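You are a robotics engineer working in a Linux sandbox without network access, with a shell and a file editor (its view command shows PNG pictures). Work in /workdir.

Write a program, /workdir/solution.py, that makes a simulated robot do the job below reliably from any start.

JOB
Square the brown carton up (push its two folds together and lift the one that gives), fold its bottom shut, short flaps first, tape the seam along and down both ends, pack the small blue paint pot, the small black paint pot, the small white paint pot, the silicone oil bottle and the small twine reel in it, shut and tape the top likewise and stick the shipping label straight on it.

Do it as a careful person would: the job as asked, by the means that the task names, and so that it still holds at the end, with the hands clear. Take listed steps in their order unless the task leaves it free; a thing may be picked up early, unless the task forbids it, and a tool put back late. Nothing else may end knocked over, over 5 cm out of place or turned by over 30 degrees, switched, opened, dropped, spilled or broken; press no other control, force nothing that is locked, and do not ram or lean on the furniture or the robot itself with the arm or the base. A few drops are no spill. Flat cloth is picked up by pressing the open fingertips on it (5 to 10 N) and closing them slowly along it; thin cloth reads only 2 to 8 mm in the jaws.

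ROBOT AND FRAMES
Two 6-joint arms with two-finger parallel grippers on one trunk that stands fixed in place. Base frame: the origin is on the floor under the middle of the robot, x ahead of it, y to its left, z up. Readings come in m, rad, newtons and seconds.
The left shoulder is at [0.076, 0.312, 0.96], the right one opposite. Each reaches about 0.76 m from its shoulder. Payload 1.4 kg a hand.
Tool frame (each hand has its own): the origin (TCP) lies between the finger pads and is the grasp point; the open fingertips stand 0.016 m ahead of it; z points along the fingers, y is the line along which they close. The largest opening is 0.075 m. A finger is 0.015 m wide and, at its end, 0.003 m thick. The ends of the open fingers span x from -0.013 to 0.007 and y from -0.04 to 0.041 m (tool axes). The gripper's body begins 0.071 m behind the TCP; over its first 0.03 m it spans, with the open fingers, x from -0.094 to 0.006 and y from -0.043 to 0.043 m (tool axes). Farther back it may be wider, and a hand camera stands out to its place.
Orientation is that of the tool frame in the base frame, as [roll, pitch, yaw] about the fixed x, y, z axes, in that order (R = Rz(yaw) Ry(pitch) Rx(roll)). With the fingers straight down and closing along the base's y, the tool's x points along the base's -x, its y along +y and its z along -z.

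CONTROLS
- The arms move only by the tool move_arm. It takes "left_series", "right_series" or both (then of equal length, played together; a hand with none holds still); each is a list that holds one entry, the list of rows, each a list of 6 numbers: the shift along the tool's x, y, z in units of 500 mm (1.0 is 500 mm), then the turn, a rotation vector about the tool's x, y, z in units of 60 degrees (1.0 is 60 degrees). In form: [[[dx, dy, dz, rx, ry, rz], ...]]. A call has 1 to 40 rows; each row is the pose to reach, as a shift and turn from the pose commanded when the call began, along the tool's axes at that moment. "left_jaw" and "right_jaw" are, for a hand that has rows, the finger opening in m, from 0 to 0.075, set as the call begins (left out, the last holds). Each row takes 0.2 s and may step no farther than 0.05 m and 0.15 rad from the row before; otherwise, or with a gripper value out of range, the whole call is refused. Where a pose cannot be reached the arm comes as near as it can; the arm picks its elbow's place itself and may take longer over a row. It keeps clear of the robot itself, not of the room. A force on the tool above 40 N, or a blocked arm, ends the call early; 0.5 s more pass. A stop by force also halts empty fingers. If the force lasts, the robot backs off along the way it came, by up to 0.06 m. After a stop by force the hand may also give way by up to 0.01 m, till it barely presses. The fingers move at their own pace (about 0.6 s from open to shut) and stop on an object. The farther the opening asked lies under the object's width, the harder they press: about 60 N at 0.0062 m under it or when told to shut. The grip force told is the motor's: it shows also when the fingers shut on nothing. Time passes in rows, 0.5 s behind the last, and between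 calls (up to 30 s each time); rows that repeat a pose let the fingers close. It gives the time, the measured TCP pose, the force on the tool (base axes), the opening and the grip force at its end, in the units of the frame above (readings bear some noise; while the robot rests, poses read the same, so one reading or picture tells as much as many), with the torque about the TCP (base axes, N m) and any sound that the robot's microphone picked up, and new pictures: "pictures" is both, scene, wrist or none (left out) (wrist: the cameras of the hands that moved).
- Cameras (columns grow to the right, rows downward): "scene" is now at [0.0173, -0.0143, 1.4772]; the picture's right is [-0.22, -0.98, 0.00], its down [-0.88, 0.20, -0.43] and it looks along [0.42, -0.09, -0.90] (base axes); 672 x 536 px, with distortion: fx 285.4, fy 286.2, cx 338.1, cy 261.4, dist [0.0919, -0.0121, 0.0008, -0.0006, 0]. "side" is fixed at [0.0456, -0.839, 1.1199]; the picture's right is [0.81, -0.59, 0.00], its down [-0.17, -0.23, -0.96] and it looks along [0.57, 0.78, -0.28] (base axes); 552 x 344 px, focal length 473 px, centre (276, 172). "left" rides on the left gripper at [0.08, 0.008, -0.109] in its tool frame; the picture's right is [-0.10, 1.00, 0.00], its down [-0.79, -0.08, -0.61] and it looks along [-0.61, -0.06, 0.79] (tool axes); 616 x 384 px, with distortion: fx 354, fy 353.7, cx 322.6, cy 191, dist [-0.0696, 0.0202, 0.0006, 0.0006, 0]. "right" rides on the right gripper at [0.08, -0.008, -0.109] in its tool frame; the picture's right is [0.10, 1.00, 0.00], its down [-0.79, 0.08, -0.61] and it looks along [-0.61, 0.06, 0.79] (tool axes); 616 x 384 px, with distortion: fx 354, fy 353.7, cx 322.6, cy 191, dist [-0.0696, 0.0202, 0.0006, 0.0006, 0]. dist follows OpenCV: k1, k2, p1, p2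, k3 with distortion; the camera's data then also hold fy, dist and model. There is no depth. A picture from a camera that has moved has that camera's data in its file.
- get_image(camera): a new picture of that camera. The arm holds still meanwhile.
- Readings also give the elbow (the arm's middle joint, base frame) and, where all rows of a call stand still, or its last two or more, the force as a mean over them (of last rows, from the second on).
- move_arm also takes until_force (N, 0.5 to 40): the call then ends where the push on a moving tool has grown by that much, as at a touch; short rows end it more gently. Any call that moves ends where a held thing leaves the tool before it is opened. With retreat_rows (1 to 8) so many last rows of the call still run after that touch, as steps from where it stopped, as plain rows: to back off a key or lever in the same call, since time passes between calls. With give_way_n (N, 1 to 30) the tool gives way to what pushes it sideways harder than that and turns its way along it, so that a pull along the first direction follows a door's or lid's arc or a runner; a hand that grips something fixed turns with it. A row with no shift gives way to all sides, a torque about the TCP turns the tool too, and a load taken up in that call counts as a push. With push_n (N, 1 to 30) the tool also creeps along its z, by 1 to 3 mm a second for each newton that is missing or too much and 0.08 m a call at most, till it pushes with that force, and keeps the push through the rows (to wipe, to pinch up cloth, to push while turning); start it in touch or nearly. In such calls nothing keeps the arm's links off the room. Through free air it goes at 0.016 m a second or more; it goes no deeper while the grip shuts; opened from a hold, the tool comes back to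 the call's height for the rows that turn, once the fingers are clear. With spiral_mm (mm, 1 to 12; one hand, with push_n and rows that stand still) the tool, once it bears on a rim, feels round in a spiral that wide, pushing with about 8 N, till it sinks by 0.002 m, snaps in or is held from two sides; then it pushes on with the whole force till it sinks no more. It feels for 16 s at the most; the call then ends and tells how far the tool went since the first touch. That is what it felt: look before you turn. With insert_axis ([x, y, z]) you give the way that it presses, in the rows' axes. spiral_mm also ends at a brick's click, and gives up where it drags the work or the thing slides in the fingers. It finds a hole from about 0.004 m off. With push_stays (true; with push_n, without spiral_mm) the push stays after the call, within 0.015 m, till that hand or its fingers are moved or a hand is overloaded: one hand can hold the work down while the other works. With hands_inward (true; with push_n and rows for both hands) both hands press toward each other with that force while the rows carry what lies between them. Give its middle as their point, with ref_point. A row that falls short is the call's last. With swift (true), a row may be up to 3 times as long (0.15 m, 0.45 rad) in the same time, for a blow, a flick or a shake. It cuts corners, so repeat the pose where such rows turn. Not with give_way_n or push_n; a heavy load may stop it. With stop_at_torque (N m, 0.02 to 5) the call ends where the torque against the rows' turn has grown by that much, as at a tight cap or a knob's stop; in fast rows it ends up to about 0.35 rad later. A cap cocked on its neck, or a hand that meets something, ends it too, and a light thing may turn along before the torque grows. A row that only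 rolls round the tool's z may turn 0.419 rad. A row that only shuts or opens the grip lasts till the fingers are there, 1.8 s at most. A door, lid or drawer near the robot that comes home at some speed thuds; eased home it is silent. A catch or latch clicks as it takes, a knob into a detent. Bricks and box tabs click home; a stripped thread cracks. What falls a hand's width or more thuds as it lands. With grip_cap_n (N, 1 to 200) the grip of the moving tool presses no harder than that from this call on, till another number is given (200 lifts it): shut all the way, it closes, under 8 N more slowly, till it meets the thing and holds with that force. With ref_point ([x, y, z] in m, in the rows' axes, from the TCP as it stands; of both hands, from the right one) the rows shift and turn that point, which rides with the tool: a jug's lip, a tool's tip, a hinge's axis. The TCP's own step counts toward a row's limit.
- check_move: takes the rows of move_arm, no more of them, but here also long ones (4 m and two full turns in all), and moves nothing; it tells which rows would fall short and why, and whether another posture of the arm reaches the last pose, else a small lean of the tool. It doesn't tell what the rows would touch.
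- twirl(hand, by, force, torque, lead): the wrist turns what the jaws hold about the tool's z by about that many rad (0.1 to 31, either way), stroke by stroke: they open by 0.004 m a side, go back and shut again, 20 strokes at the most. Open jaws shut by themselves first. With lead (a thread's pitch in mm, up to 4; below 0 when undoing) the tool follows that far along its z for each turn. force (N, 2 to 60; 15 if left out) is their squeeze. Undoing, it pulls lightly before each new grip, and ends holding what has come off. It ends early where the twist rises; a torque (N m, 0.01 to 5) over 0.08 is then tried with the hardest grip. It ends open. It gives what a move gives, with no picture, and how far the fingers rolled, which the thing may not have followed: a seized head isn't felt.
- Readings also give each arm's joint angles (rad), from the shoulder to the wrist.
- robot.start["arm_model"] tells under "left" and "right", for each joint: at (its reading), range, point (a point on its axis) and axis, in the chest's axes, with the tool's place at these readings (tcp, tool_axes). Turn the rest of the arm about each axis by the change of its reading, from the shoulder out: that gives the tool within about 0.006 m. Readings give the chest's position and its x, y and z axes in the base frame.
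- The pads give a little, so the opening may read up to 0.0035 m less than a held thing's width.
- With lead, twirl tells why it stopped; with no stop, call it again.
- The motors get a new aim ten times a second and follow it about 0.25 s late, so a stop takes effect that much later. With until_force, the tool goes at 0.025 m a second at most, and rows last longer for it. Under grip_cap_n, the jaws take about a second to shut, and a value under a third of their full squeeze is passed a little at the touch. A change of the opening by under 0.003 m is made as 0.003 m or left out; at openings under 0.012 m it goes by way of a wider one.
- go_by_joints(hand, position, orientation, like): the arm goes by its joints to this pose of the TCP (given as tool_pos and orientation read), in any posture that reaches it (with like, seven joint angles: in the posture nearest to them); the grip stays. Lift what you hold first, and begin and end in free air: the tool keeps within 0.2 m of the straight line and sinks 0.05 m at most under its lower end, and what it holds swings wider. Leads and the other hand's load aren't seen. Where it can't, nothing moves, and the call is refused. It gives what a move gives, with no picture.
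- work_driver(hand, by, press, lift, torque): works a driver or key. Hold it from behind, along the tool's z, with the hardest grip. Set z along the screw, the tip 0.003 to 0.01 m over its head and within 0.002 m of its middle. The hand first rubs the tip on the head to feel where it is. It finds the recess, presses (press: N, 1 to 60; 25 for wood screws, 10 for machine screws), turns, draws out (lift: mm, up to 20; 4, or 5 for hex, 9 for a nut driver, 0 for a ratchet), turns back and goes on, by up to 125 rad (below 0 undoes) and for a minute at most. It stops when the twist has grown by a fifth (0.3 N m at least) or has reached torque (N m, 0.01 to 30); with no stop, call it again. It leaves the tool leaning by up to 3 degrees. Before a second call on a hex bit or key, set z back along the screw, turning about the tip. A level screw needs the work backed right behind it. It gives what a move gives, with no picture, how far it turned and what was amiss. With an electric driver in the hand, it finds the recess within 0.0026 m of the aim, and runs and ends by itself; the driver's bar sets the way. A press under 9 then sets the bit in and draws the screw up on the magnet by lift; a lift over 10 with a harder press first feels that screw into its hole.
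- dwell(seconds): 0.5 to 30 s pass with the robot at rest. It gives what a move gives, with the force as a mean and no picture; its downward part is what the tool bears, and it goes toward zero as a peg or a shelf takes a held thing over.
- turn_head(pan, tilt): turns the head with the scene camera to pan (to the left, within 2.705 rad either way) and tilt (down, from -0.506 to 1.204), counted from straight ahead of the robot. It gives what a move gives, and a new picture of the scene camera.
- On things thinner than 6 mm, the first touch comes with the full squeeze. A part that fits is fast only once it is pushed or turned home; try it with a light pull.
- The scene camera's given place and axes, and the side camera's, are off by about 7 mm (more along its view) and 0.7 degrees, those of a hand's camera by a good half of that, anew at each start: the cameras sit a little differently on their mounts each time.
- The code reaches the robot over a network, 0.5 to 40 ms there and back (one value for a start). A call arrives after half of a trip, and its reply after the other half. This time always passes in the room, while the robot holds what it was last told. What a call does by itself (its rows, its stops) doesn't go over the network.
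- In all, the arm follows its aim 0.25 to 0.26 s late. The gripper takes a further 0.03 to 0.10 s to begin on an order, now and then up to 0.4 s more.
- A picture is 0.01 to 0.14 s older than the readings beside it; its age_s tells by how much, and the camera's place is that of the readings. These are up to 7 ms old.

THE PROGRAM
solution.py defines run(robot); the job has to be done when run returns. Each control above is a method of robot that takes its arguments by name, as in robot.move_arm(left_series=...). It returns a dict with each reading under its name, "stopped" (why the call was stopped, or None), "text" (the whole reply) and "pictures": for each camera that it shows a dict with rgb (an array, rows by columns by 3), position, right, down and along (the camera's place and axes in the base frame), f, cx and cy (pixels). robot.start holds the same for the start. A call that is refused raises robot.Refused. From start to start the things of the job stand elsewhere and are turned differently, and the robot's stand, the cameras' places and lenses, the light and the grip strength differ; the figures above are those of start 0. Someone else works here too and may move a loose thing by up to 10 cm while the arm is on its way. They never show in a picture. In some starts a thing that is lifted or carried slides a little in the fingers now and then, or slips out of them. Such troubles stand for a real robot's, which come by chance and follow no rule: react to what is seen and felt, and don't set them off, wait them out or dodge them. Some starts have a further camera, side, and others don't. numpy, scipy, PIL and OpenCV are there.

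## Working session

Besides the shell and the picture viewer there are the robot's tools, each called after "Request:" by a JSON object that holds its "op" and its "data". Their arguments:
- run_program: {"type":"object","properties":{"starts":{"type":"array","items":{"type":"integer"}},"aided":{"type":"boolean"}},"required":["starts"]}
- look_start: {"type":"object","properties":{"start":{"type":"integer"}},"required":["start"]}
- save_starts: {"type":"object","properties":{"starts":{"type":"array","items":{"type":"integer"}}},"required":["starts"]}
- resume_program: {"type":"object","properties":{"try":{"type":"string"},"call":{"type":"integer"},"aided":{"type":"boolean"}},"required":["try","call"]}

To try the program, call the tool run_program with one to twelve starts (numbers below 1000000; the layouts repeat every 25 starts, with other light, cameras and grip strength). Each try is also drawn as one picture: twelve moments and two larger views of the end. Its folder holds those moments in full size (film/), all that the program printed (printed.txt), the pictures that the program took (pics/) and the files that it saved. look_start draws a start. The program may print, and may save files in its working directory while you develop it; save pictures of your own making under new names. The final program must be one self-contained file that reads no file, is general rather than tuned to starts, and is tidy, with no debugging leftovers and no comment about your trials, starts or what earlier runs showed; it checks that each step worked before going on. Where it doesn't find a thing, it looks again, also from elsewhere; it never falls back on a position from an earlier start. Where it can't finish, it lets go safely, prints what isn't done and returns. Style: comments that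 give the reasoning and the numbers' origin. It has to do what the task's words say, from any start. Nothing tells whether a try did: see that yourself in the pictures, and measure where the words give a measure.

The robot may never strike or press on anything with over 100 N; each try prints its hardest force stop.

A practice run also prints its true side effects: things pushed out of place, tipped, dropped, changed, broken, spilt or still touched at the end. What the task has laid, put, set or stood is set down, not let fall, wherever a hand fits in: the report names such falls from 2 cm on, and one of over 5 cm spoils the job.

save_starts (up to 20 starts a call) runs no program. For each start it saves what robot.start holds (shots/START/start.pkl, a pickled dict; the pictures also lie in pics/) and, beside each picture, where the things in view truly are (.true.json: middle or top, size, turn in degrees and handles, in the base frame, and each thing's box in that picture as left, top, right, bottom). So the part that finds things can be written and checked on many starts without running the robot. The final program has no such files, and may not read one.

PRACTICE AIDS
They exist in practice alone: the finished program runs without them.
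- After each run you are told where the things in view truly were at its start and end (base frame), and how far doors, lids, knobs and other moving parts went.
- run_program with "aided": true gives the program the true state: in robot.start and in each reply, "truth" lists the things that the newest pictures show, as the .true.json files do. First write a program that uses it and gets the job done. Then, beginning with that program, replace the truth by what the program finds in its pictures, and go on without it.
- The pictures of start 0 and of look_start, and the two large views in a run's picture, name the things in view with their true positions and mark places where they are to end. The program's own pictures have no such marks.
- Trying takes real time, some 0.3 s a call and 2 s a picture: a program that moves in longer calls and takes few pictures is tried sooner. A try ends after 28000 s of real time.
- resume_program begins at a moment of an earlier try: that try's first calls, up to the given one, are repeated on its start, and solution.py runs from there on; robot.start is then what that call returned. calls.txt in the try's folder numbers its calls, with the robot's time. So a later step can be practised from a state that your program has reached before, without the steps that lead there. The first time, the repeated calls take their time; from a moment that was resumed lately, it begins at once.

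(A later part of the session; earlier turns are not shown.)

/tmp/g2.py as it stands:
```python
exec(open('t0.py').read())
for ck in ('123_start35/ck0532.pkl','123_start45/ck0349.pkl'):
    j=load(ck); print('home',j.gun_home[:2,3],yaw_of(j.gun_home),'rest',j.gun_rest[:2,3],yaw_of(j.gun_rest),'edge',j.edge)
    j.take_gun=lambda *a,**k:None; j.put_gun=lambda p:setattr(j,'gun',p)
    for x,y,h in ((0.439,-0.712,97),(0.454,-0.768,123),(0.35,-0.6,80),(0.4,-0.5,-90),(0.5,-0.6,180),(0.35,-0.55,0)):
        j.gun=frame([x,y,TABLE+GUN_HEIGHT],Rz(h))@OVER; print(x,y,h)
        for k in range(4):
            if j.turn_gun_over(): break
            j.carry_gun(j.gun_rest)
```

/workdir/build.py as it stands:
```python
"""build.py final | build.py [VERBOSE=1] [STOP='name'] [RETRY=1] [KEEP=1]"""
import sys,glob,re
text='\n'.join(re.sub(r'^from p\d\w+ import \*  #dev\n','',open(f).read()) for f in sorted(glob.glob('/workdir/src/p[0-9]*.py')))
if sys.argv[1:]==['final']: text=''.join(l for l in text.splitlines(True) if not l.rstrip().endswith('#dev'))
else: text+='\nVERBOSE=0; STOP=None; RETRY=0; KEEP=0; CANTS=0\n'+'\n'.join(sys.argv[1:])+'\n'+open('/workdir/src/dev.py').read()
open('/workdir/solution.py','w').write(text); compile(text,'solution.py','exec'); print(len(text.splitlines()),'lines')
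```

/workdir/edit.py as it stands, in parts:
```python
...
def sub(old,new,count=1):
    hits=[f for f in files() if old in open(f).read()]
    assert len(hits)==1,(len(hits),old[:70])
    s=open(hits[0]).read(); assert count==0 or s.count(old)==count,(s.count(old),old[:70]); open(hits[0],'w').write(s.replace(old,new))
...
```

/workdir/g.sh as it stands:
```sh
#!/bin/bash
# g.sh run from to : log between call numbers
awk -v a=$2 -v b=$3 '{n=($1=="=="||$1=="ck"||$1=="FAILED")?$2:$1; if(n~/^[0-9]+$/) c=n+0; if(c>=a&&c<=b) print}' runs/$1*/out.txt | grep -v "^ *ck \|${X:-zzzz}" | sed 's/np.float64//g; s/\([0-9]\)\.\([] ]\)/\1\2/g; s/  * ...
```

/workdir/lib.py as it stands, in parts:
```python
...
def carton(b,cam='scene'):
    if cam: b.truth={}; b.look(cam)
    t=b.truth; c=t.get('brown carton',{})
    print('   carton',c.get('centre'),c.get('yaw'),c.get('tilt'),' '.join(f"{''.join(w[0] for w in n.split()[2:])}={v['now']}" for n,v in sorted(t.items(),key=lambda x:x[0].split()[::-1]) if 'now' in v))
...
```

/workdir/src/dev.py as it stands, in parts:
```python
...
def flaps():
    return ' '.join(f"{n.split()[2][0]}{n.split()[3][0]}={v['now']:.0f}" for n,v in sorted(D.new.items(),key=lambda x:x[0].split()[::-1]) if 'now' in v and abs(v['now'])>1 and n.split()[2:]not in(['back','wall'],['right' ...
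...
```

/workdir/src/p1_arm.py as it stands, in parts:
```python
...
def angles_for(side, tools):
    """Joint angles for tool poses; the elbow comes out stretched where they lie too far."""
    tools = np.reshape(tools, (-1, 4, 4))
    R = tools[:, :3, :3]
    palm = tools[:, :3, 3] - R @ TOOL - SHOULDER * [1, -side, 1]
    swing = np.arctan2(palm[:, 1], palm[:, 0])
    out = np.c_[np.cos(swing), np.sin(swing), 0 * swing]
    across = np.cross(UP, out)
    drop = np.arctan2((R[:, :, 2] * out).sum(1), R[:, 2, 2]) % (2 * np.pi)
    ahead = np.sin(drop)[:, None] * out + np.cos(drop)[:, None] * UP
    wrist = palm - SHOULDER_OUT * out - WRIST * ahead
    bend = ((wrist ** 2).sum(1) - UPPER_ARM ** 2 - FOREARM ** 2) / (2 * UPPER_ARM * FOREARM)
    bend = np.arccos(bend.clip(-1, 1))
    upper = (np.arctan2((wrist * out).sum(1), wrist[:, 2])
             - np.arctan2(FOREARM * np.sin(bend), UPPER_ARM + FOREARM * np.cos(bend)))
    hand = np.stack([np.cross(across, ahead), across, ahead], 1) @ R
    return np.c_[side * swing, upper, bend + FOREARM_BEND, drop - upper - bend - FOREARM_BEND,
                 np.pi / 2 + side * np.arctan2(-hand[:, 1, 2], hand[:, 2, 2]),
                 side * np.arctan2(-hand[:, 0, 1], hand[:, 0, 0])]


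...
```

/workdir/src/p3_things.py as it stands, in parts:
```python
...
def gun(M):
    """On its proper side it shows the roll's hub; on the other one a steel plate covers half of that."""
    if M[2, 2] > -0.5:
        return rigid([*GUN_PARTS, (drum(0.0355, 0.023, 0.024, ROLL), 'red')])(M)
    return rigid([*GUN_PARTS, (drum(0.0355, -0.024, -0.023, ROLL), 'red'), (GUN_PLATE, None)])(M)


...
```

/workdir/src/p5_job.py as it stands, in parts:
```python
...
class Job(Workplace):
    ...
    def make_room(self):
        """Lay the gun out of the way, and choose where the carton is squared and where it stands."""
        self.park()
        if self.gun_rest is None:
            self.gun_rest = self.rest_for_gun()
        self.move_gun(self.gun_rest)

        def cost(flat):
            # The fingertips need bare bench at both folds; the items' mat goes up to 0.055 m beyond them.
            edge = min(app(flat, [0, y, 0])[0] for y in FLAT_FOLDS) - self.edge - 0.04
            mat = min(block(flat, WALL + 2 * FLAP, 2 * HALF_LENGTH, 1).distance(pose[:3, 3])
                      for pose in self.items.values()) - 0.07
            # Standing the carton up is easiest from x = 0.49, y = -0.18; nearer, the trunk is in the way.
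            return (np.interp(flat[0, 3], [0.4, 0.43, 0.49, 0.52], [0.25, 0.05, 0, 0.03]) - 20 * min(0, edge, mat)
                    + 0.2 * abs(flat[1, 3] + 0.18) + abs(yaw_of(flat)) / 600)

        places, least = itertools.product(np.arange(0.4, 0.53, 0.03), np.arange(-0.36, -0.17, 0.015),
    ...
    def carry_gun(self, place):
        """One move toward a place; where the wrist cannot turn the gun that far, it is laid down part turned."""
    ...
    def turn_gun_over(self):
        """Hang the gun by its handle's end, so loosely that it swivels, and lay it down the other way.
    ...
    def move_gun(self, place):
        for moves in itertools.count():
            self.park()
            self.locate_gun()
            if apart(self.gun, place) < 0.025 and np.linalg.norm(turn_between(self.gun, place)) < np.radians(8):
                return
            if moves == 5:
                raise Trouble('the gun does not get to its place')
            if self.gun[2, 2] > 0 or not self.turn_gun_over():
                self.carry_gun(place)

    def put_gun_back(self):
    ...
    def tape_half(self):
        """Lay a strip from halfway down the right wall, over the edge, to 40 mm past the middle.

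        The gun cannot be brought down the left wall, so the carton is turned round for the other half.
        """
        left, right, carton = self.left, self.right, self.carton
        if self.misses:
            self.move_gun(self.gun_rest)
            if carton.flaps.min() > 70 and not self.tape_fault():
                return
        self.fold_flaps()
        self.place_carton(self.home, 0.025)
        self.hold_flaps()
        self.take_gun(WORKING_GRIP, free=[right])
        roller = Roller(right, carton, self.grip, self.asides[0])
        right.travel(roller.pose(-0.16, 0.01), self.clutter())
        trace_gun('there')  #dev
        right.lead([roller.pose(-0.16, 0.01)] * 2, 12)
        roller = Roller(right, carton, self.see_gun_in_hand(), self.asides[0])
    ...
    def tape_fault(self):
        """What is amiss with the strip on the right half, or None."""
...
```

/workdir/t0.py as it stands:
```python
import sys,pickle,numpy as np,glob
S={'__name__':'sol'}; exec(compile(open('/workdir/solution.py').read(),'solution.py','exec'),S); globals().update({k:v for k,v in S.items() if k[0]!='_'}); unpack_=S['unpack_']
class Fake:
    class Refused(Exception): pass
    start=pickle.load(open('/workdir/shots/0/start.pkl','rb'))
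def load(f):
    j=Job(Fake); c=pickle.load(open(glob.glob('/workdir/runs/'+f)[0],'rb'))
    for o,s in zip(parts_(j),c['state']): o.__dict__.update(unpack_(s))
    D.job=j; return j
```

```bash
cd /workdir; cat > /tmp/e.py <<'EOF'
from edit import *
sub('''    """Joint angles for tool poses; the elbow comes out stretched where they lie too far."""''','''    """Joint angles for tool poses; the elbow comes out overstretched where they lie too far."""''')
sub('''    bend = np.arccos(bend.clip(-1, 1))
''','''    bend = np.arccos(bend.clip(-1, 1)) - (bend - 1).clip(0)
''')
sub('''            if self.gun[2, 2] > 0 or not self.turn_gun_over():
                self.carry_gun(place)
''','''            if self.gun[2, 2] > 0:
                self.carry_gun(place)
            elif not self.turn_gun_over():
                self.carry_gun(self.gun_home)
''')
EOF
PYTHONPATH=. python /tmp/e.py && python build.py VERBOSE=2 RETRY=1 "STOP=('turn the carton round for the rest of the bottom seam','turn the carton over','stand it up')" && sed -i 's/j.carry_gun(j.gun_rest)/j.carry_gun(j.gun_home)/' /tmp/g2.py && python /tmp/g2.py | head -14; W=150 ./g.sh 123_start35 400 700 | head -40;  W=150 ./g.sh 123_start45 200 500 | head -40
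```

```text
2731 lines
home [ 0.364 -0.477] 1.3207942409475006 rest [ 0.22 -0.77] 14.999999999999998 edge 0.2330000000000001
0.439 -0.712 97
   up (1, -24, 0.05, -40) -0.93 [-0.44  0.12]
   carry [ 0.91 -0.41] [ 0.454 -0.574] 61 [0.33 0.13]
   up (1, 0, 0, -20) -0.02 [0.13 0.13]
   down [ 0.364 -0.477] 1 12 [0.74 0.1 ]
0.454 -0.768 123
   up (1, -24, 0.1, -40) -1.74 [-0.96  0.11]
   carry [ 0.91 -0.41] [ 0.396 -0.538] 31 [-0.27  0.13]
   up (-1, 0, 0, 0) 0.0 [0.27 0.14]
   down [ 0.396 -0.538] 31 12 [0.26 0.12]
0.35 -0.6 80
   up (1, 0, 0, -40) -0.04 [0.25 0.11]
   down [ 0.364 -0.477] 1 12 [0.74 0.1 ]
 401 bar r [65 -54 188] o0 F[1 1 4]
 403 C [0.473 -0.221] 3 [88 78 90 78 90] 0.99 0.65 0.8 e [-3 3] bb=72 fb=70 lb=91 rb=94 lw=88
 411 held 39 l [3 69 187] o44 F[0 1 8] r [47 -55 175] o0 F[-0 0 2]
 414 C [0.472 -0.222] 3 [88 90 90 90 90] 0.97 0.80 0.7 e [-4 2] bb=90 fb=90 lb=91 rb=94 ft=1 lw=88
 415 see tape gun [0.224 -0.772] 16 0.96 0.83 1.0 e 
 417 see tape gun [0.22 -0.77] 15 0.87 0.82 0.3 e [2 -1 0] 0 
 droop [0 3 0] arm [9 -12 -1]
 429 held [2 0 2] [-0 -0.2 0.2] 0.68 roller moved [4 -0 3] ('e', array([3., 5., -10]), array([1., 5., -10]))
 droop [0 -4 0] arm [13 -12 1]
 429 held [0 -0 1] [0 1.6 0.1] 0.56 roller moved [-9 -1 0] ('e', array([10., 6., -11]), array([1., 5., -11]))
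(1 1 -135 -50) (1 1 -138 -50r) (1 -1 -138 -52) (1 -6 -137 -49) (1 -3 -137 -35r) (1 2 -136 -19) (1 2 -137 -16) (1 2 -135 -7) (0 8 -131 4r) (0 -7 -133 6
(-1 -1 -76 11) (-1 3 -68 12r) (-1 4 -53 12) (-1 3 -36 13r) (-1 4 -25 13) (-1 3 -12 14r) (-1 2 2 14) (-1 2 10 15) (-1 1 29 15) (-1 1 39 16) 459 laid r 
 heard 460 snap
 heard 6 1
 468 C [0.472 -0.22] 3 [88 90 90 88 90] 0.93 0.91 0.5 e 
 end 214 [-0.076 -0.107 0] [0.028 -0.107 0.172] [0 -0.107 0.14]
 covered 0.81
== 472 t714 (628s) turn the carton round for the rest of the bottom seam
 473 C [0.472 -0.22] 3 [88 90 90 86 90] 0.93 0.91 0.5 e 
 474 C [0.472 -0.22] 3 [88 90 90 86 90] 0.94 0.91 0.5 e 
 477 C [0.472 -0.221] 3 [88 90 90 86 90] 1.00 0.64 0.8 e [-3 2] bb=90 fb=90 lb=91 rb=94 ft=1 lw=88
 480 wrung l [-37 -74 150] o0 F[-0 5 -1] r [19 88 151] o0 F[2 -5 -0]
 484 C [0.465 -0.225] -101 [90 90 90 86 90] 0.81 0.89 0.9 e 
 OPEN [50 90 86 90]
 484 C [0.464 -0.225] -102 [89 53 90 85 90] 0.95 0.88 0.8 e 
 485 C [0.464 -0.225] -103 [88 53 90 87 90] 0.95 0.88 0.8 e 
 488 C [0.465 -0.225] -102 [89 53 90 87 90] 0.94 0.74 1.6 e [-3 1] bb=90 fb=90 lb=91 rb=94 lw=88
 491 wrung l [-35 -106 150] o0 F[-1 6 -2] r [13 116 150] o0 F[2 -6 -1]
 495 C [0.453 -0.224] 177 [89 53 90 87 90] 0.94 0.90 0.5 e 
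== 495 t784 (677s) tape the second half of the bottom seam
 496 C [0.453 -0.224] -3 [89 53 90 85 90] 0.94 0.89 0.5 e 
 498 C [0.453 -0.224] -3 [89 53 90 85 90] 0.94 0.84 0.7 e [-2 3] bb=90 fb=90 lb=91 rb=94 lw=88
 509 held 39 l [-0 69 187] o44 F[-1 4 9]
 510 C [0.454 -0.226] -3 [88 90 90 90 90] 1.00 0.82 0.6 e [-3 2] bb=90 fb=90 lb=91 rb=94
 511 see tape gun [0.224 -0.774] 16 0.99 0.85 0.9 e 
 513 see tape gun [0.22 -0.771] 15 0.89 0.83 0.3 e [2 -0 0] 1 
 heard 521 thud
 lost 521 ['right'] 
 DEV 521 right 175mm 63deg [0.33 -0.52 0.49 -0.53 -0.04 -0.62] 24 STOP
Could not tape the second half of the bottom seam: a move ended early: stopped in row 16 (right hand): the held thing left the tool; the commanded pos
 201 left r [13 -60 309] o69 F[-1 -1 -0]
 202 C [0.441 -0.197] -6 [89 -1 95 -8 22] 0.98 0.68 1.0 e [9 15] bb=-5 fb=-1 lb=108 rb=22 lw=87
 204 C [0.441 -0.197] -6 [88 -1 95 -7 22] 0.97 0.89 0.9 e [9 14] bb=-5 fb=-1 lb=108 rb=22 lw=87
 212 56 r [-33 -94 233] o75 F[0 -2 4]
 221 128 r [-30 -94 146] o75 F[1 1 4]
 lost 225 ['right'] 
 228 pinched 4.1 r [-38 -102 139] o9 F[0 -1 1]
 231 out r [-41 -100 271] o60 F[-1 0 -1]
 233 C [0.432 -0.207] 0 [88 -0 95 -6 95] 0.98 0.91 0.9 e 
 234 C [0.431 -0.207] 0 [88 0 96 -6 95] 0.98 0.91 0.9 e 
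 way 2 (50, 90, -0.08) [0.264 0.15]
 235 C [0.431 -0.207] 0 [88 0 96 -7 95] 0.98 0.91 0.9 e 
 237 C [0.431 -0.207] 0 [88 0 96 -6 95] 0.98 0.91 0.8 e [9 13] bb=-5 fb=-1 lb=99 rb=99 lw=88
 lost 242 ['right'] 
 lost 243 ['left'] 
 lost 244 ['right'] 
 lost 245 ['left'] 
 lost 246 ['right'] 
 lost 252 ['right'] 
 lost 253 ['left'] 
 256 bent 12.6 r [35 -71 215] o3 F[1 -0 4]
 257 C [0.422 -0.21] -4 [89 0 96 45 95] 0.99 0.91 0.7 e [14 11] bb=41 fb=-1 lb=97 rb=92
 267 half l [-42 38 230] o0 F[-4 1 4] r [51 -67 211] o4 F[1 0 2]
 268 C [0.422 -0.211] -5 [89 30 96 45 95] 0.99 0.67 1.4 e [11 12] bb=43 fb=41 lb=97 rb=92 lw=88
 275 down l [-27 40 187] o0 F[-5 3 10] r [54 -67 211] o4 F[2 1 2]
 278 C [0.423 -0.211] -5 [88 50 96 45 95] 1.00 0.91 0.6 e [11 13] bb=43 fb=46 lb=97 rb=92
 282 far r [28 -72 192] o4 F[-2 -1 11]
 287 left r [12 -70 294] o30 F[-2 1 -1]
 289 C [0.419 -0.218] -7 [89 52 96 43 95] 0.98 0.94 0.8 e 
== 289 t441 (402s) tape the first half of the bottom seam
 290 C [0.419 -0.218] -8 [89 53 96 43 95] 0.99 0.94 0.8 e 
 291 C [0.418 -0.217] -8 [89 53 96 43 95] 0.99 0.94 0.8 e 
 294 C [0.418 -0.217] -8 [89 53 96 43 95] 0.99 0.94 0.8 e [14 12] bb=40 fb=46 lb=97 rb=92 lw=88
 297 wrung l [5 110 151] o0 F[-2 7 1] r [18 -115 159] o0 F[-1 -6 -1]
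 301 C [0.457 -0.223] 6 [89 50 96 43 95] 0.98 0.93 0.8 e 
 bar lean (20, 55) [0.19 0.153]
 302 C [0.457 -0.223] 6 [89 49 96 43 95] 0.98 0.94 0.8 e 
 304 C [0.456 -0.222] 5 [89 49 96 43 95] 1.00 0.85 0.8 e [13 13] bb=40 fb=46 lb=97 rb=92 lw=88
 311 bar r [67 -54 193] o0 F[2 0 7]
 313 C [0.473 -0.22] 6 [89 78 96 78 95] 1.00 0.60 1.1 e [12 14] bb=74 fb=73 lb=97 rb=92 lw=88
```

```bash
cd /workdir; cat > /tmp/e.py <<'EOF'
from edit import *
sub('''        if self.misses:
            self.move_gun(self.gun_rest)
            if carton.flaps.min() > 70 and not self.tape_fault():
                return
''','''        self.move_gun(self.gun_rest)
        if self.misses and carton.flaps.min() > 70 and not self.tape_fault():
            return
''')
EOF
PYTHONPATH=. python /tmp/e.py && python build.py VERBOSE=2 RETRY=1 "STOP=('turn the carton round for the rest of the bottom seam','turn the carton over','stand it up')"
```

```text
2730 lines
```

Request:
{"op": "resume_program", "data": {"try": "123_start45", "call": 349, "aided": true}}

```text
start 45: the program ran to its end; ended at 793 s after 165 calls; force stops 0; side effects: none; picture: runs/133_start45/film.png
truly, at the start (base frame, m): small blue paint pot middle [0.383, 0.133, 0.776], turned -89.0 degrees; brown carton inside top [0.433, -0.204, 0.821], turned -118.0 degrees; small black paint pot middle [0.396, 0.056, 0.776], turned -81.0 degrees; small white paint pot middle [0.408, -0.021, 0.776], turned -73.0 degrees; silicone oil bottle middle [0.31, 0.088, 0.783], turned -81.0 degrees; small twine reel middle [0.324, -0.001, 0.772], turned 99.0 degrees; shipping label middle [0.516, 0.001, 0.815], turned -87.0 degrees; brown carton back bottom flap middle [0.321, -0.32, 0.751], turned to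 0.0 degrees (shut 90.0, open 0.0); order board middle [0.354, 0.049, 0.743], turned -81.0 degrees; brown carton right bottom flap middle [0.311, -0.346, 0.744], turned to -0.0 degrees (shut 90.0, open 0.0); brown carton front bottom flap middle [0.393, -0.183, 0.742], turned to 0.0 degrees (shut 90.0, open 0.0); brown carton left bottom flap middle [0.409, -0.16, 0.748], turned to 0.0 degrees (shut 90.0, open 0.0); brown carton back wall middle [0.4, -0.362, 0.751], turned to 178.0 degrees (shut 90.0, open 0.0); brown carton right wall middle [0.387, -0.386, 0.744], turned to 2.0 degrees (shut 90.0, open 0.0); brown carton left wall middle [0.485, -0.2, 0.748], turned to 2.0 degrees (shut 90.0, open 0.0); brown carton back top flap middle [0.48, -0.404, 0.751], turned to 0.0 degrees (shut 90.0, open 0.0)
truly, at the end (base frame, m): brown carton middle [0.389, -0.246, 0.869], turned -82.0 degrees; small blue paint pot middle [0.383, 0.133, 0.776], turned -89.0 degrees; brown carton inside top [0.468, -0.235, 0.914], turned -82.0 degrees; small black paint pot middle [0.396, 0.056, 0.776], turned -81.0 degrees; small white paint pot middle [0.408, -0.021, 0.776], turned -73.0 degrees; silicone oil bottle middle [0.31, 0.088, 0.783], turned -81.0 degrees; small twine reel middle [0.324, -0.001, 0.772], turned 99.0 degrees; shipping label middle [0.516, 0.001, 0.815], turned -87.0 degrees; red tape gun middle [0.287, -0.718, 0.769], turned 1.0 degrees
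truly, parts that move: brown carton back bottom flap turns from 90 (shut) to 0 (open) degrees: 0 at the start, -20.5 to 90.4 on the way, 90.3 at the end; brown carton right bottom flap turns from 90 (shut) to 0 (open) degrees: -0 at the start, -0 to 171 on the way, 91.6 at the end; brown carton front bottom flap turns from 90 (shut) to 0 (open) degrees: 0 at the start, -5 to 90.5 on the way, 90.4 at the end; brown carton left bottom flap turns from 90 (shut) to 0 (open) degrees: 0 at the start, 0 to 172 on the way, 96.8 at the end; brown carton back wall turns from 90 (shut) to 0 (open) degrees: 178 at the start, 45 to 178 on the way, 92.5 at the end; brown carton right wall turns from 90 (shut) to 0 (open) degrees: 2 at the start, 2 to 135 on the way, 87.5 at the end; brown carton left wall turns from 90 (shut) to 0 (open) degrees: 2 at the start, 2 to 135 on the way, 87.5 at the end; brown carton back top flap turns from 90 (shut) to 0 (open) degrees: 0 at the start, -2.3 to 4.3 on the way, 1.4 at the end
```

```bash
cd /workdir; R=$(ls runs | tail -1); echo $R; X="lost" W=190 ./g.sh $R 0 9999 | head -70
```

```text
133_start45
resumed /workdir/runs/123_start45/ck0349.pkl
== 349 t544 (0s) tape the first half of the bottom seam
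 351 see tape gun [0.453 -0.766] 123 0.87 0.74 1.8 e 
 351 see tape gun [0.453 -0.766] 123 0.87 0.74 1.8 e 
 up (1, -24, 0.1, -40) -1.8 [-1 0.11]
 carry [0.91 -0.41] [0.397 -0.681] 24 [-0.34 0.13]
 352 see tape gun [0.453 -0.765] 123 0.88 0.74 1.8 e 
 354 UNSURE tape gun [0.45 -0.767] 123 0.10 0.17 8.6 e [17 7 8] 1 
 355 UNSURE tape gun [0.449 -0.766] 122 0.98 0.59 7.9 e [16 8 8] 0 
 357 see tape gun [0.453 -0.765] 123 0.88 0.74 1.8 e [20 9 8] 1 
 gun 365 grip [8 -28 9] [100 -9 3] droop 3.8 o 21.8 N 52.9 t 577
 gun 367 lifted [-0 -28 -3] [93 -9 -6] droop 1.4 o 21.8 N 52.7 t 579
 376 see tape gun [0.378 -0.664] 21 0.96 0.75 1.7 e 
 376 see tape gun [0.378 -0.664] 21 0.96 0.75 1.7 e 
 up (-1, 0, 0, -40) -0.04 [0.15 0.12]
 down [0.38 -0.651] 9 12 [-0.02 0.11]
 377 see tape gun [0.378 -0.664] 21 0.97 0.75 1.7 e 
 379 see tape gun [0.381 -0.672] 24 0.56 0.41 0.8 e [21 10 8] 0 
 gun 386 grip [-22 -4 4] [71 16 -2] droop 3.7 o 22.4 N 11.4 t 618
 gun 388 lifted [-23 -3 18] [66 15 52] droop -19.8 o 22.1 N 9.9 t 620
 gun 390 hanging [0.513, -0.631, 0.981] [0.533, -0.655, 0.891] r 22 tcp [0.515 -0.607 1.021] o 21.8 N 10.0
 gun 393 swung [0.447, -0.651, 0.968] [0.521, -0.619, 0.917] r 22 tcp [0.437 -0.647 0.999] o 21.8 N 52.8
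 gun 395 touched [0.385, -0.657, 0.872] [0.464, -0.627, 0.829] r 20 tcp [0.372 -0.654 0.903] o 21.8 N 52.9
 gun 399 down [0.356, -0.664, 0.768] [0.446, -0.634, 0.769] r 79 tcp [0.342 -0.664 0.784] o 22.1 N 11.7
 403 see tape gun [0.375 -0.654] 8 1.00 0.84 1.4 e 
 carry [-0.98 0.21] [0.22 -0.73] 0 [0.39 0.1]
 404 see tape gun [0.375 -0.654] 8 1.00 0.84 1.4 e 
 406 see tape gun [0.381 -0.652] 8 0.84 0.63 0.8 e [26 12 0] 0 
 gun 413 grip [-29 -5 0] [65 11 -0] droop 0.4 o 21.8 N 52.7 t 655
 gun 415 lifted [-28 -6 1] [65 11 1] droop -0.3 o 21.8 N 52.9 t 658
 423 see tape gun [0.208 -0.73] 0 0.99 0.77 1.9 e [20 7 0] 0 
 424 C [0.477 -0.225] 9 [88 55 90 52 90] 0.99 0.90 0.7 e 
 bar lean (20, 55) [0.132 0.153]
 425 C [0.477 -0.225] 9 [88 55 90 51 90] 1.00 0.90 0.7 e 
 427 C [0.477 -0.225] 9 [88 55 90 51 90] 1.00 0.83 0.7 e [11 13] bb=53 fb=53 lb=97 rb=92 rt=3 lw=88
 435 bar r [67 -55 192] o0 F[1 -0 4] bb=72 fb=71 lb=97 rb=92 bt=1 rt=3 c[0.391 -0.246 0.869] t90
 437 C [0.48 -0.224] 8 [88 78 90 78 90] 1.00 0.62 1.0 e [11 15] bb=72 fb=71 lb=97 rb=92 rt=3 lw=88
 446 held 40 l [2 69 189] o44 F[0 1 14] r [57 -54 178] o0 F[1 -0 2] bb=90 fb=90 lb=97 rb=92 lw=88 c[0.389 -0.246 0.869] t90
 449 C [0.48 -0.225] 8 [88 90 90 90 90] 1.00 0.76 0.9 e [12 14] bb=90 fb=90 lb=97 rb=92 ft=2 lw=88
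 450 see tape gun [0.208 -0.73] 0 0.99 0.77 2.0 e 
 452 see tape gun [0.216 -0.736] 1 0.92 0.88 0.4 e [28 1 0] 1 
 gun 459 grip [-27 -3 1] [66 14 0] droop 0.3 o 21.8 N 53.1 t 711
 gun 461 lifted [-28 -5 2] [67 12 2] droop -0.2 o 21.8 N 53.2 t 714
 gun 463 there [-10 13 28] [83 33 24] droop 2.6 o 21.8 N 53.0 t 720
 droop [0 3 0] arm [4 -13 1]
 467 held [1 0 1] [-0 -0.6 0.4] 0.65 roller moved [4 -1 1] ('e', array([22., 16., -9]), array([21., 16., -9]))
 droop [0 0 0] arm [6 -14 1]
 467 held [0 0 2] [-0 1.3 0.2] 0.62 roller moved [2 -0 1] ('e', array([23., 16., -9]), array([20., 16., -10]))
(1 0 -134 -50r) (1 0 -137 -50) (1 0 -137 -50) (1 -6 -137 -48) (1 -5 -136 -37r) (1 -2 -136 -22) (1 2 -136 -12r) (0 0 -133 -11) (0 8 -136 19) (0 -2 -133 24) (0 1 -114 31) (0 -2 -106 26) (-1 -4
(-1 1 -100 15) (-1 1 -90 15r) (-1 1 -75 15r) (-1 1 -57 15r) (-1 1 -49 15) (-1 0 -35 15r) (-1 1 -24 16r) (-1 0 -10 16) (-1 3 5 17r) (-1 2 15 18r) (-1 2 25 18) (-1 1 41 19r) 500 laid r [34 69 
 heard 501 snap
 heard 12 1
 gun 502 cut [-6 8 17] [87 26 16] droop 0.4 o 21.8 N 53.1 t 766
 510 C [0.479 -0.225] 9 [88 90 90 88 90] 0.95 0.83 0.7 e 
 end 207 [-0.024 -0.107 0.116] [0.096 -0.107 0.172] [0.004 -0.107 0.144]
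 covered 1.0
== 514 t793 (243s) turn the carton round for the rest of the bottom seam
```

Request:
{"op": "resume_program", "data": {"try": "123_start35", "call": 532, "aided": true}}

```text
start 35: the program ran to its end; ended at 1070 s after 159 calls; force stops 0; side effects: none; picture: runs/134_start35/film.png
truly, at the start (base frame, m): brown carton middle [0.441, -0.098, 0.742], turned -95.0 degrees; small blue paint pot middle [0.412, 0.273, 0.776], turned -98.0 degrees; brown carton inside top [0.397, -0.095, 0.821], turned -95.0 degrees; small black paint pot middle [0.412, 0.195, 0.776], turned -90.0 degrees; small white paint pot middle [0.412, 0.117, 0.776], turned -82.0 degrees; silicone oil bottle middle [0.332, 0.24, 0.783], turned -90.0 degrees; small twine reel middle [0.332, 0.15, 0.772], turned 90.0 degrees; shipping label middle [0.539, 0.19, 0.815], turned -90.0 degrees; brown carton left bottom flap middle [0.358, -0.064, 0.748], turned to 0.0 degrees (shut 90.0, open 0.0); brown carton front bottom flap middle [0.351, -0.091, 0.742], turned to 0.0 degrees (shut 90.0, open 0.0); brown carton left wall middle [0.444, -0.071, 0.748], turned to 2.0 degrees (shut 90.0, open 0.0); order board middle [0.37, 0.195, 0.743], turned -90.0 degrees; brown carton back bottom flap middle [0.339, -0.245, 0.751], turned to 0.0 degrees (shut 90.0, open 0.0); brown carton right bottom flap middle [0.34, -0.273, 0.744], turned to -0.0 degrees (shut 90.0, open 0.0); brown carton back wall middle [0.429, -0.253, 0.751], turned to 178.0 degrees (shut 90.0, open 0.0); brown carton left top flap middle [0.529, -0.078, 0.748], turned to 0.0 degrees (shut 90.0, open 0.0)
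truly, at the end (base frame, m): brown carton middle [0.535, -0.22, 0.869], turned 96.0 degrees; small blue paint pot middle [0.412, 0.273, 0.776], turned -98.0 degrees; brown carton inside top [0.457, -0.228, 0.914], turned 96.0 degrees; small black paint pot middle [0.412, 0.195, 0.776], turned -90.0 degrees; small white paint pot middle [0.412, 0.117, 0.776], turned -82.0 degrees; silicone oil bottle middle [0.332, 0.24, 0.783], turned -90.0 degrees; small twine reel middle [0.332, 0.15, 0.772], turned 90.0 degrees; shipping label middle [0.539, 0.19, 0.815], turned -90.0 degrees; red tape gun middle [0.303, -0.731, 0.769], turned 15.0 degrees
truly, parts that move: brown carton left bottom flap turns from 90 (shut) to 0 (open) degrees: 0 at the start, 0 to 166.3 on the way, 90.6 at the end; brown carton front bottom flap turns from 90 (shut) to 0 (open) degrees: 0 at the start, -10 to 90.4 on the way, 90.3 at the end; brown carton left wall turns from 90 (shut) to 0 (open) degrees: 2 at the start, 2 to 93.4 on the way, 87.7 at the end; brown carton back bottom flap turns from 90 (shut) to 0 (open) degrees: 0 at the start, -23.6 to 90.4 on the way, 90.4 at the end; brown carton right bottom flap turns from 90 (shut) to 0 (open) degrees: -0 at the start, -0 to 166.1 on the way, 93.7 at the end; brown carton back wall turns from 90 (shut) to 0 (open) degrees: 178 at the start, 45 to 178 on the way, 92.3 at the end; brown carton left top flap turns from 90 (shut) to 0 (open) degrees: 0 at the start, 0 to 0.3 on the way, 0.3 at the end; brown carton right wall turns from 90 (shut) to 0 (open) degrees: 2 at the start, 2 to 135 on the way, 87.7 at the end
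```

Request:
{"op": "resume_program", "data": {"try": "120_start59", "call": 576, "aided": true}}

```text
start 59: the program ran to its end; ended at 1115 s after 128 calls; force stops 0; side effects: none; picture: runs/135_start59/film.png
truly, at the start (base frame, m): brown carton middle [0.49, -0.248, 0.742], turned -97.0 degrees; small blue paint pot middle [0.492, 0.117, 0.776], turned -97.0 degrees; brown carton inside top [0.446, -0.242, 0.821], turned -97.0 degrees; small black paint pot middle [0.493, 0.039, 0.776], turned -89.0 degrees; small white paint pot middle [0.495, -0.039, 0.776], turned -81.0 degrees; silicone oil bottle middle [0.412, 0.083, 0.783], turned -89.0 degrees; small twine reel middle [0.414, -0.007, 0.772], turned 91.0 degrees; shipping label middle [0.604, -0.026, 0.815], turned -94.0 degrees; brown carton left bottom flap middle [0.408, -0.209, 0.748], turned to 0.0 degrees (shut 90.0, open 0.0); brown carton front bottom flap middle [0.401, -0.236, 0.742], turned to 0.0 degrees (shut 90.0, open 0.0); brown carton back bottom flap middle [0.381, -0.389, 0.751], turned to 0.0 degrees (shut 90.0, open 0.0); brown carton left wall middle [0.494, -0.22, 0.748], turned to 2.0 degrees (shut 90.0, open 0.0); brown carton right bottom flap middle [0.381, -0.417, 0.744], turned to -0.0 degrees (shut 90.0, open 0.0); brown carton back wall middle [0.47, -0.401, 0.751], turned to 178.0 degrees (shut 90.0, open 0.0); brown carton right wall middle [0.467, -0.429, 0.744], turned to 2.0 degrees (shut 90.0, open 0.0); brown carton left top flap middle [0.579, -0.231, 0.748], turned to 0.0 degrees (shut 90.0, open 0.0)
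truly, at the end (base frame, m): brown carton middle [0.53, -0.233, 0.869], turned 88.0 degrees; small blue paint pot middle [0.492, 0.117, 0.776], turned -97.0 degrees; brown carton inside top [0.451, -0.23, 0.914], turned 88.0 degrees; small black paint pot middle [0.493, 0.039, 0.776], turned -89.0 degrees; small white paint pot middle [0.495, -0.039, 0.776], turned -81.0 degrees; silicone oil bottle middle [0.412, 0.083, 0.783], turned -89.0 degrees; small twine reel middle [0.414, -0.007, 0.772], turned 91.0 degrees; shipping label middle [0.604, -0.026, 0.815], turned -94.0 degrees; red tape gun middle [0.33, -0.757, 0.769], turned -1.0 degrees
truly, parts that move: brown carton left bottom flap turns from 90 (shut) to 0 (open) degrees: 0 at the start, 0 to 169.8 on the way, 94.3 at the end; brown carton front bottom flap turns from 90 (shut) to 0 (open) degrees: 0 at the start, -4.6 to 90.5 on the way, 90.3 at the end; brown carton back bottom flap turns from 90 (shut) to 0 (open) degrees: 0 at the start, -30.6 to 90.4 on the way, 90.4 at the end; brown carton left wall turns from 90 (shut) to 0 (open) degrees: 2 at the start, 2 to 135 on the way, 87.8 at the end; brown carton right bottom flap turns from 90 (shut) to 0 (open) degrees: -0 at the start, -0 to 165.2 on the way, 93.1 at the end; brown carton back wall turns from 90 (shut) to 0 (open) degrees: 178 at the start, 45 to 178 on the way, 92.2 at the end; brown carton right wall turns from 90 (shut) to 0 (open) degrees: 2 at the start, 2 to 135 on the way, 87.8 at the end; brown carton left top flap turns from 90 (shut) to 0 (open) degrees: 0 at the start, -0.1 to 1.3 on the way, -0.1 at the end
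```

```bash
cd /workdir; for R in $(ls runs | tail -2); do echo $R; X="lost\|^(\|droop\| C \[" W=170 ./g.sh $R 0 9999 | head -50; done
```

```text
134_start35
resumed /workdir/runs/123_start35/ck0532.pkl
== 532 t838 (0s) tape the second half of the bottom seam
 534 see tape gun [0.442 -0.716] 97 0.76 0.68 1.4 e 
 534 see tape gun [0.442 -0.716] 97 0.76 0.68 1.4 e 
 up (1, -24, 0.05, -40) -0.98 [-0.48 0.12]
 carry [0.91 -0.41] [0.454 -0.574] 61 [0.33 0.13]
 535 see tape gun [0.442 -0.716] 97 0.73 0.67 1.5 e 
 537 UNSURE tape gun [0.441 -0.716] 98 0.68 0.78 9.9 e [4 -0 8] 2 
 538 see tape gun [0.442 -0.715] 97 0.90 0.57 1.7 e [5 1 8] 1 
 555 see tape gun [0.446 -0.572] 62 0.82 0.74 2.3 e 
 up (-1, 0, 0, -20) -0.02 [0.14 0.14]
 down [0.396 -0.538] 31 12 [0.26 0.12]
 556 see tape gun [0.441 -0.57] 59 0.88 0.77 1.4 e 
 558 UNSURE tape gun [0.444 -0.573] 60 0.44 0.33 0.6 e [0 2 8] -1 
 559 see tape gun [0.441 -0.57] 60 0.94 0.76 1.4 e [-3 5 8] -1 
 gun 570 hanging [0.518, -0.437, 0.981] [0.547, -0.431, 0.891] r 22 tcp [0.512 -0.443 1.016] o 21.8 N 8.1
 gun 573 swung [0.474, -0.495, 0.984] [0.532, -0.438, 0.936] r 24 tcp [0.446 -0.511 1.001] o 21.8 N 49.7
 gun 575 touched [0.416, -0.533, 0.875] [0.478, -0.475, 0.832] r 22 tcp [0.385 -0.549 0.893] o 21.8 N 49.2
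 gun 579 down [0.394, -0.548, 0.769] [0.466, -0.487, 0.769] r 78 tcp [0.365 -0.562 0.773] o 21.8 N 10.5
 583 see tape gun [0.395 -0.546] 30 0.99 0.86 0.9 e 
 carry [-1 0] [0.22 -0.77] 15 [0.2 0.11]
 584 see tape gun [0.395 -0.546] 30 0.98 0.85 0.9 e 
 586 see tape gun [0.398 -0.543] 30 0.77 0.52 0.7 e [4 5 0] 0 
 603 see tape gun [0.225 -0.78] 16 0.99 0.85 0.9 e [6 -3 0] 1 
 604 UNSURE carton [0.454 -0.225] 4 [89 90 90 90 90] 0.16 0.43 6.1 e 
 604 C [0.439 -0.144] 9 [89 90 90 88 90] 0.99 0.82 0.5 e 
 605 C [0.439 -0.144] 9 [89 90 90 87 90] 1.00 0.83 0.5 e 
 608 C [0.44 -0.144] 9 [89 90 90 87 90] 1.00 0.83 0.5 e [-2 2] bb=90 fb=90 lb=91 rb=94 lw=88
 612 wrung l [8 112 149] o0 F[-2 6 0] r [16 -114 156] o0 F[2 -5 0] bb=90 fb=90 lb=91 rb=94 lw=88 c[0.536 -0.221 0.869] t90
 616 C [0.455 -0.223] 6 [89 90 90 87 89] 1.00 0.91 0.5 e 
 618 C [0.454 -0.223] 6 [88 90 90 87 89] 1.00 0.83 0.6 e [-3 2] bb=90 fb=90 lb=91 rb=94 lw=88
 625 held 39 l [-0 71 188] o44 F[1 1 11] bb=90 fb=90 lb=91 rb=94 c[0.536 -0.221 0.869] t90
 626 C [0.454 -0.223] 6 [88 90 90 90 90] 0.99 0.80 0.6 e [-3 2] bb=90 fb=90 lb=91 rb=94
 627 see tape gun [0.225 -0.78] 16 0.99 0.85 0.9 e 
 629 see tape gun [0.22 -0.778] 15 0.85 0.79 0.3 e [1 -1 0] 0 
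 644 held [2 0 1] [0.1 -0.3 0.2] 0.68 roller moved [5 0 3] ('e', array([7., 6., -10]), array([5., 4., -10]))
 644 held [0 -0 0] [0.1 1.4 0] 0.57 roller moved [-9 -1 1] ('e', array([13., 7., -12]), array([4., 4., -12]))
 heard 678 snap
 heard 12 1
 687 C [0.454 -0.223] 6 [89 90 90 87 90] 0.95 0.89 0.5 e 
 end 213 [-0.076 -0.107 0] [0.028 -0.107 0.172] [0 -0.107 0.14]
 covered 0.99
== 691 t1070 (243s) turn the carton over
135_start59
resumed /workdir/runs/120_start59/ck0576.pkl
== 576 t917 (0s) tape the second half of the bottom seam
 578 see tape gun [0.624 -0.708] 102 0.83 0.78 2.9 e 
 578 see tape gun [0.624 -0.708] 102 0.83 0.78 2.9 e 
 carry [0.91 -0.41] [0.24 -0.77] 0 [-1.15 0.1]
 579 see tape gun [0.629 -0.706] 105 0.84 0.79 1.8 e 
 581 UNSURE tape gun [0.635 -0.704] 105 0.17 0.39 9.7 e [16 11 0] 1 
 582 see tape gun [0.633 -0.704] 106 0.97 0.56 2.6 e [14 11 0] 2 
Could not tape the second half of the bottom seam: a move ended early: stopped in row 8 (right hand): the held thing left the tool; the commanded pose is now the measured
FAILED 590 ['tape_half:2129', 'move_gun:1715', 'carry_gun:1657', 'take_gun:1425', 'go:440', 'play:515']
 595 C [0.454 -0.222] -2 [89 90 90 89 90] 1.00 0.84 0.6 e 
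 flaps [90 90 90 90] bb=90 fb=90 lb=94 lw=88
 601 see tape gun [0.593 -0.694] 102 0.72 0.68 3.3 e 
 601 see tape gun [0.593 -0.694] 102 0.72 0.68 3.3 e 
 carry [0.91 -0.41] [0.24 -0.77] 0 [-0.85 0.11]
 602 see tape gun [0.593 -0.694] 102 0.72 0.68 3.2 e 
 604 UNSURE tape gun [0.599 -0.693] 100 0.13 0.29 9.7 e [1 2 0] -9 
 605 see tape gun [0.612 -0.684] 111 0.97 0.69 1.6 e [14 11 0] 2 
 607 UNSURE tape gun [0.609 -0.686] 114 0.52 0.60 9.1 e [11 9 0] 5 
 608 see tape gun [0.613 -0.684] 111 0.98 0.62 2.6 e [15 11 0] 2 
 625 see tape gun [0.233 -0.768] 2 0.99 0.84 1.3 e [13 2 0] 1 
 end 1 [-0.076 -0.107 0.068] [-0.076 -0.107 0.068] [-0.076 -0.107 0.068]
 629 C [0.454 -0.222] -2 [89 90 90 89 90] 1.00 0.85 0.6 e 
 631 C [0.453 -0.222] -2 [89 90 90 89 90] 1.00 0.78 0.7 e [4 6] bb=90 fb=90 lb=94 rb=93 lw=88
 638 held 39 l [2 70 191] o44 F[-1 4 9] bb=90 fb=90 lb=94 rb=93 c[0.528 -0.236 0.869] t90
 639 C [0.453 -0.222] -2 [89 90 90 90 90] 1.00 0.77 0.7 e [4 7] bb=90 fb=90 lb=94 rb=93
 640 see tape gun [0.233 -0.767] 2 0.99 0.83 1.3 e 
 642 see tape gun [0.23 -0.767] 2 0.94 0.85 0.4 e [10 3 0] 1 
 657 held [-1 0 3] [-0 1.4 0.2] 0.88 roller moved [8 -1 0] ('e', array([9., 7., -7]), array([6., 6., -7]))
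 657 held [-0 0 4] [-0 3.3 0.2] 0.79 roller moved [7 -1 0] ('e', array([10., 7., -7]), array([6., 6., -7]))
 heard 691 snap
 heard 11 1
 700 C [0.455 -0.221] -1 [89 90 90 89 90] 0.99 0.83 0.5 e 
 end 182 [-0.02 -0.107 0.12] [0.028 -0.107 0.172] [0.004 -0.107 0.146]
 covered 1.0
== 704 t1115 (234s) turn the carton over
```

```bash
cd /workdir; grep "^==\|Could\|FAILED\|rest " runs/123_start44/out.txt | cut -c1-220; X="lost\|^(\|droop" W=150 ./g.sh 123_start44 130 480 | head -120
```

```text
== 0 t0 (0s) find the things
== 37 t75 (111s) make room
  rest [ 0.22 -0.75] 5 flat [ 0.49  -0.285] 10 ((-70, 42, 90), array([ 0.303, -0.003])) ((26, 45, 90), array([0.169, 0.024])) home [ 0.41  -0.297]
== 56 t108 (146s) square the carton up
== 90 t181 (201s) stand it up
== 107 t207 (224s) fold the bottom flaps
== 821 t999 (860s) tape the first half of the bottom seam
== 916 t1148 (1014s) turn the carton round for the rest of the bottom seam
Could not turn the carton round for the rest of the bottom seam: the left arm finds no way to [ 0.31 -0.28  0.89].
FAILED 919 ['turn_round:2369', 'place_carton:2591', 'place_carton:2365', 'wring:2307', 'approach:1244', 'hover:2304', 'travel:463']
Could not turn the carton round for the rest of the bottom seam: the left arm finds no way to [ 0.31 -0.28  0.89].
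FAILED 931 ['turn_round:2369', 'place_carton:2591', 'place_carton:2365', 'wring:2307', 'approach:1244', 'hover:2304', 'travel:463']
Could not turn the carton round for the rest of the bottom seam: the left arm finds no way to [ 0.31 -0.28  0.89].
FAILED 943 ['turn_round:2369', 'place_carton:2591', 'place_carton:2365', 'wring:2307', 'approach:1244', 'hover:2304', 'travel:463']
Could not turn the carton round for the rest of the bottom seam: the left arm finds no way to [ 0.31 -0.28  0.89].
FAILED 955 ['turn_round:2369', 'place_carton:2591', 'place_carton:2365', 'wring:2307', 'approach:1244', 'hover:2304', 'travel:463']
 131 56 r [-34 100 236] o74 F[2 1 6]
 140 128 r [-32 102 142] o75 F[-1 -1 2]
 147 pinched 2.4 r [-34 100 139] o11 F[0 1 0]
 150 out r [-37 99 270] o60 F[-2 -0 -1]
 152 C [0.38 -0.273] 6 [86 -0 95 -2 -1] 0.94 0.93 0.6 e 
 153 C [0.38 -0.273] 6 [86 -0 95 -3 -1] 0.95 0.93 0.6 e 
 154 C [0.38 -0.273] 6 [86 -0 95 -2 -1] 0.96 0.93 0.6 e 
 157 C [0.38 -0.272] 6 [86 -0 95 -2 -1] 0.94 0.90 0.6 e [-6 -4] bb=-2 fb=-1 lb=145 lt=1 lw=86
 160 wrung l [9 110 151] o0 F[-3 7 0] r [14 -117 159] o0 F[-2 -4 -0]
 164 C [0.409 -0.296] 6 [88 -0 95 -1 -1] 0.98 0.93 0.6 e 
 way 3 (10, -90, (-0.03)) [0.326 0.015]
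 165 C [0.41 -0.296] 6 [88 -0 95 -1 -1] 0.98 0.93 0.6 e 
 167 C [0.41 -0.296] 6 [88 -0 95 -1 -1] 0.99 0.81 0.6 e [-6 -5] bb=-2 fb=-1 lb=109 lw=87
 176 bent 7.4 r [-22 -68 212] o5 F[0 -1 6]
 180 left r [-23 -56 304] o69 F[-2 -1 -1]
 181 C [0.41 -0.305] 6 [88 0 95 -1 22] 1.00 0.75 0.7 e [-7 -5] bb=-2 fb=-1 lb=103 rb=25 lw=87
 183 C [0.41 -0.305] 6 [87 -0 95 -1 23] 0.98 0.92 0.6 e [-7 -5] bb=-2 fb=-1 lb=103 rb=25 lw=87
 191 56 r [-34 -93 237] o75 F[-1 -2 4]
 200 128 r [-32 -95 142] o75 F[0 1 3]
 207 pinched 4.4 r [-41 -108 147] o15 F[-1 0 -0]
 210 out r [-44 -107 284] o60 F[-1 2 -2]
 212 C [0.402 -0.315] 9 [88 -1 95 -2 95] 0.96 0.91 0.6 e 
 213 C [0.402 -0.315] 9 [88 -1 95 -2 95] 0.96 0.91 0.6 e 
 way 2 (35, 90, -0.08) [0.198 0.14]
 214 C [0.402 -0.315] 9 [88 -1 95 -2 95] 0.95 0.91 0.6 e 
 216 C [0.402 -0.315] 9 [88 -1 95 -2 95] 0.95 0.91 0.5 e [-7 -4] bb=-2 fb=-1 lb=97 rb=98 lw=88
 225 bent 5.5 r [37 -72 214] o4 F[-1 2 6]
 226 C [0.39 -0.313] 6 [88 -2 95 45 95] 0.97 0.90 0.6 e [-5 -5] bb=42 fb=-1 lb=97 rb=97 bt=1
 245 half l [-36 38 233] o0 F[-2 0 6] r [57 -77 212] o5 F[0 -0 6]
 246 C [0.394 -0.316] 4 [89 30 95 45 95] 0.91 0.55 0.7 e [-8 -5] bb=43 fb=42 lb=97 rb=97 lw=90
 253 down l [-27 40 192] o0 F[-6 3 9] r [58 -74 211] o5 F[2 0 4]
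 256 C [0.397 -0.318] 4 [89 50 95 45 95] 1.00 0.91 0.5 e [-6 -6] bb=44 fb=46 lb=97 rb=97 bt=2
```

```bash
cd /workdir; sed -n '/^    253 down/,/^== 821/p' runs/123_start44/out.txt | cut -c1-140 | awk 'NR<14 || NR>550' | head -50; grep -c lost runs/123_start44/out.txt; for r in runs/123_*; do echo $r $(grep -c "lost" $r/out.txt); done; sed -n '258,264p' runs/123_start44/calls.txt | cut -c1-300
```

```text
    253 down l [-27.  40. 192.] o0 F[-6.  3.  9.] r [ 58. -74. 211.] o5 F[2. 0. 4.]
   256 see carton [ 0.397 -0.318] 4 [89. 50. 95. 45. 95.] 1.00 0.91 0.5 e [-6. -6.] bb=44 fb=46 lb=97 rb=97 bt=2
    lost 257 ['right'] 
    lost 259 ['right'] 
    lost 260 ['left'] 
    lost 263 ['right'] 
    lost 265 ['right'] 
    lost 267 ['right'] 
    lost 269 ['right'] 
    lost 271 ['right'] 
    lost 273 ['right'] 
    lost 275 ['right'] 
    lost 277 ['right'] 
287
runs/123_start27 6
runs/123_start35 17
runs/123_start43 13
runs/123_start44 287
runs/123_start45 13
runs/123_start52 0
runs/123_start59 36
runs/123_start67 300
runs/123_start70 14
runs/123_start78 9
runs/123_start84 23
runs/123_start95 14
258 385.3 s move_arm
259 386.8 s move_arm
260 387.4 s move_arm
261 388.1 s move_arm
262 388.8 s move_arm
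263 390.6 s move_arm
264 391.3 s move_arm
```

```bash
cd /workdir; grep -n -v "lost" runs/123_start44/out.txt | sed -n '/253 down/,/== 821/p' | cut -c1-170; echo; grep "lost" runs/123_start44/out.txt | awk '{printf "%s%s ", $2, substr($3,3,1)}' | cut -c1-1500; echo; grep "lost" runs/123_start67/out.txt | awk '{printf "%s%s ", $2, substr($3,3,1)}' | cut -c1-400; grep -h "left the tool" runs/*/out.txt runs/*/printed.txt | sort | uniq -c | sort -rn | head -3 | cut -c1-400
```

```text
98:    253 down l [-27.  40. 192.] o0 F[-6.  3.  9.] r [ 58. -74. 211.] o5 F[2. 0. 4.]
99:   256 see carton [ 0.397 -0.318] 4 [89. 50. 95. 45. 95.] 1.00 0.91 0.5 e [-6. -6.] bb=44 fb=46 lb=97 rb=97 bt=2
376:    812 far r [ 32. -78. 195.] o4 F[-1. -2. 13.]
378:    819 left r [ 12. -74. 291.] o32 F[ 0.  1. -0.]
379:   821 see carton [ 0.383 -0.318] 2 [88. 44. 95. 44. 95.] 0.94 0.95 0.5 e  
380:== 821 t999 (860s) tape the first half of the bottom seam

145r 172r 174r 205r 220r 223r 230l 232l 234l 235r 257r 259r 260l 263r 265r 267r 269r 271r 273r 275r 277r 279r 281r 283r 285r 287r 289r 291r 293r 295r 297r 299r 301r 303r 305r 307r 309r 311r 313r 315r 317r 319r 321r 323r 325r 327r 329r 331r 333r 335r 337r 339r 341r 343r 345r 347r 349r 351r 353r 355r 357r 359r 361r 363r 365r 367r 369r 371r 373r 375r 377r 379r 381r 383r 385r 387r 389r 391r 393r 395r 397r 399r 401r 403r 405r 407r 409r 411r 413r 415r 417r 419r 421r 423r 425r 427r 429r 431r 433r 435r 437r 439r 441r 443r 445r 447r 449r 451r 453r 455r 457r 459r 461r 463r 465r 467r 469r 471r 473r 475r 477r 479r 481r 483r 485r 487r 489r 491r 493r 495r 497r 499r 501r 503r 505r 507r 509r 511r 513r 515r 517r 519r 521r 523r 525r 527r 529r 531r 533r 535r 537r 539r 541r 543r 545r 547r 549r 551r 553r 555r 557r 559r 561r 563r 565r 567r 569r 571r 573r 575r 577r 579r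 581r 583r 585r 587r 589r 591r 593r 595r 597r 599r 601r 603r 605r 607r 609r 611r 613r 615r 617r 619r 621r 623r 625r 627r 629r 631r 633r 635r 637r 639r 641r 643r 645r 647r 649r 651r 653r 655r 657r 659r 661r 663r 665r 667r 669r 671r 672l 675r 677r 678l 681r 682l 685r 687r 689r 691r 693r 695r 697r 699r 701r 703r 705r 707r 709r 711r 713r 715r 717r 719r 721r 723r 725r 727r 728l 731r 733r 735r 737r 739r 741r 742l 745r 747r 749r 751r 753r 755r 757r 759r 761r 763r 764l 767r 769r 771r 773r 775r 777r 779r 781r 783r 785r 786l 789r 791r 793r 795r 797r 799r 801r 802l 805r 806l 813r 

128r 129l 132r 133l 164r 167r 210r 252r 254r 256r 258r 260r 262r 264r 266r 268r 271r 274r 276r 278r 280r 282r 285r 287r 289r 291r 293r 295r 297r 299r 301r 303r 305r 307r 309r 311r 313r 315r 317r 319r 321r 323r 325r 327r 329r 331r 333r 335r 337r 339r 341r 343r 345r 347r 349r 351r 353r 355r 357r 359r 361r 363r 365r 367r 369r 371r 373r 375r 377r 379r 381r 383r 385r 387r 389r 391r 393r 395r 397r 399r 
      5     STOP stopped in row 2 (right hand): the held thing left the tool; the commanded pose is now the
      3     STOP stopped in row 1 (right hand): the held thing left the tool; the commanded pose is now the
      2     STOP stopped in row 2 (left hand): the held thing left the tool; the commanded pose is now the 
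```

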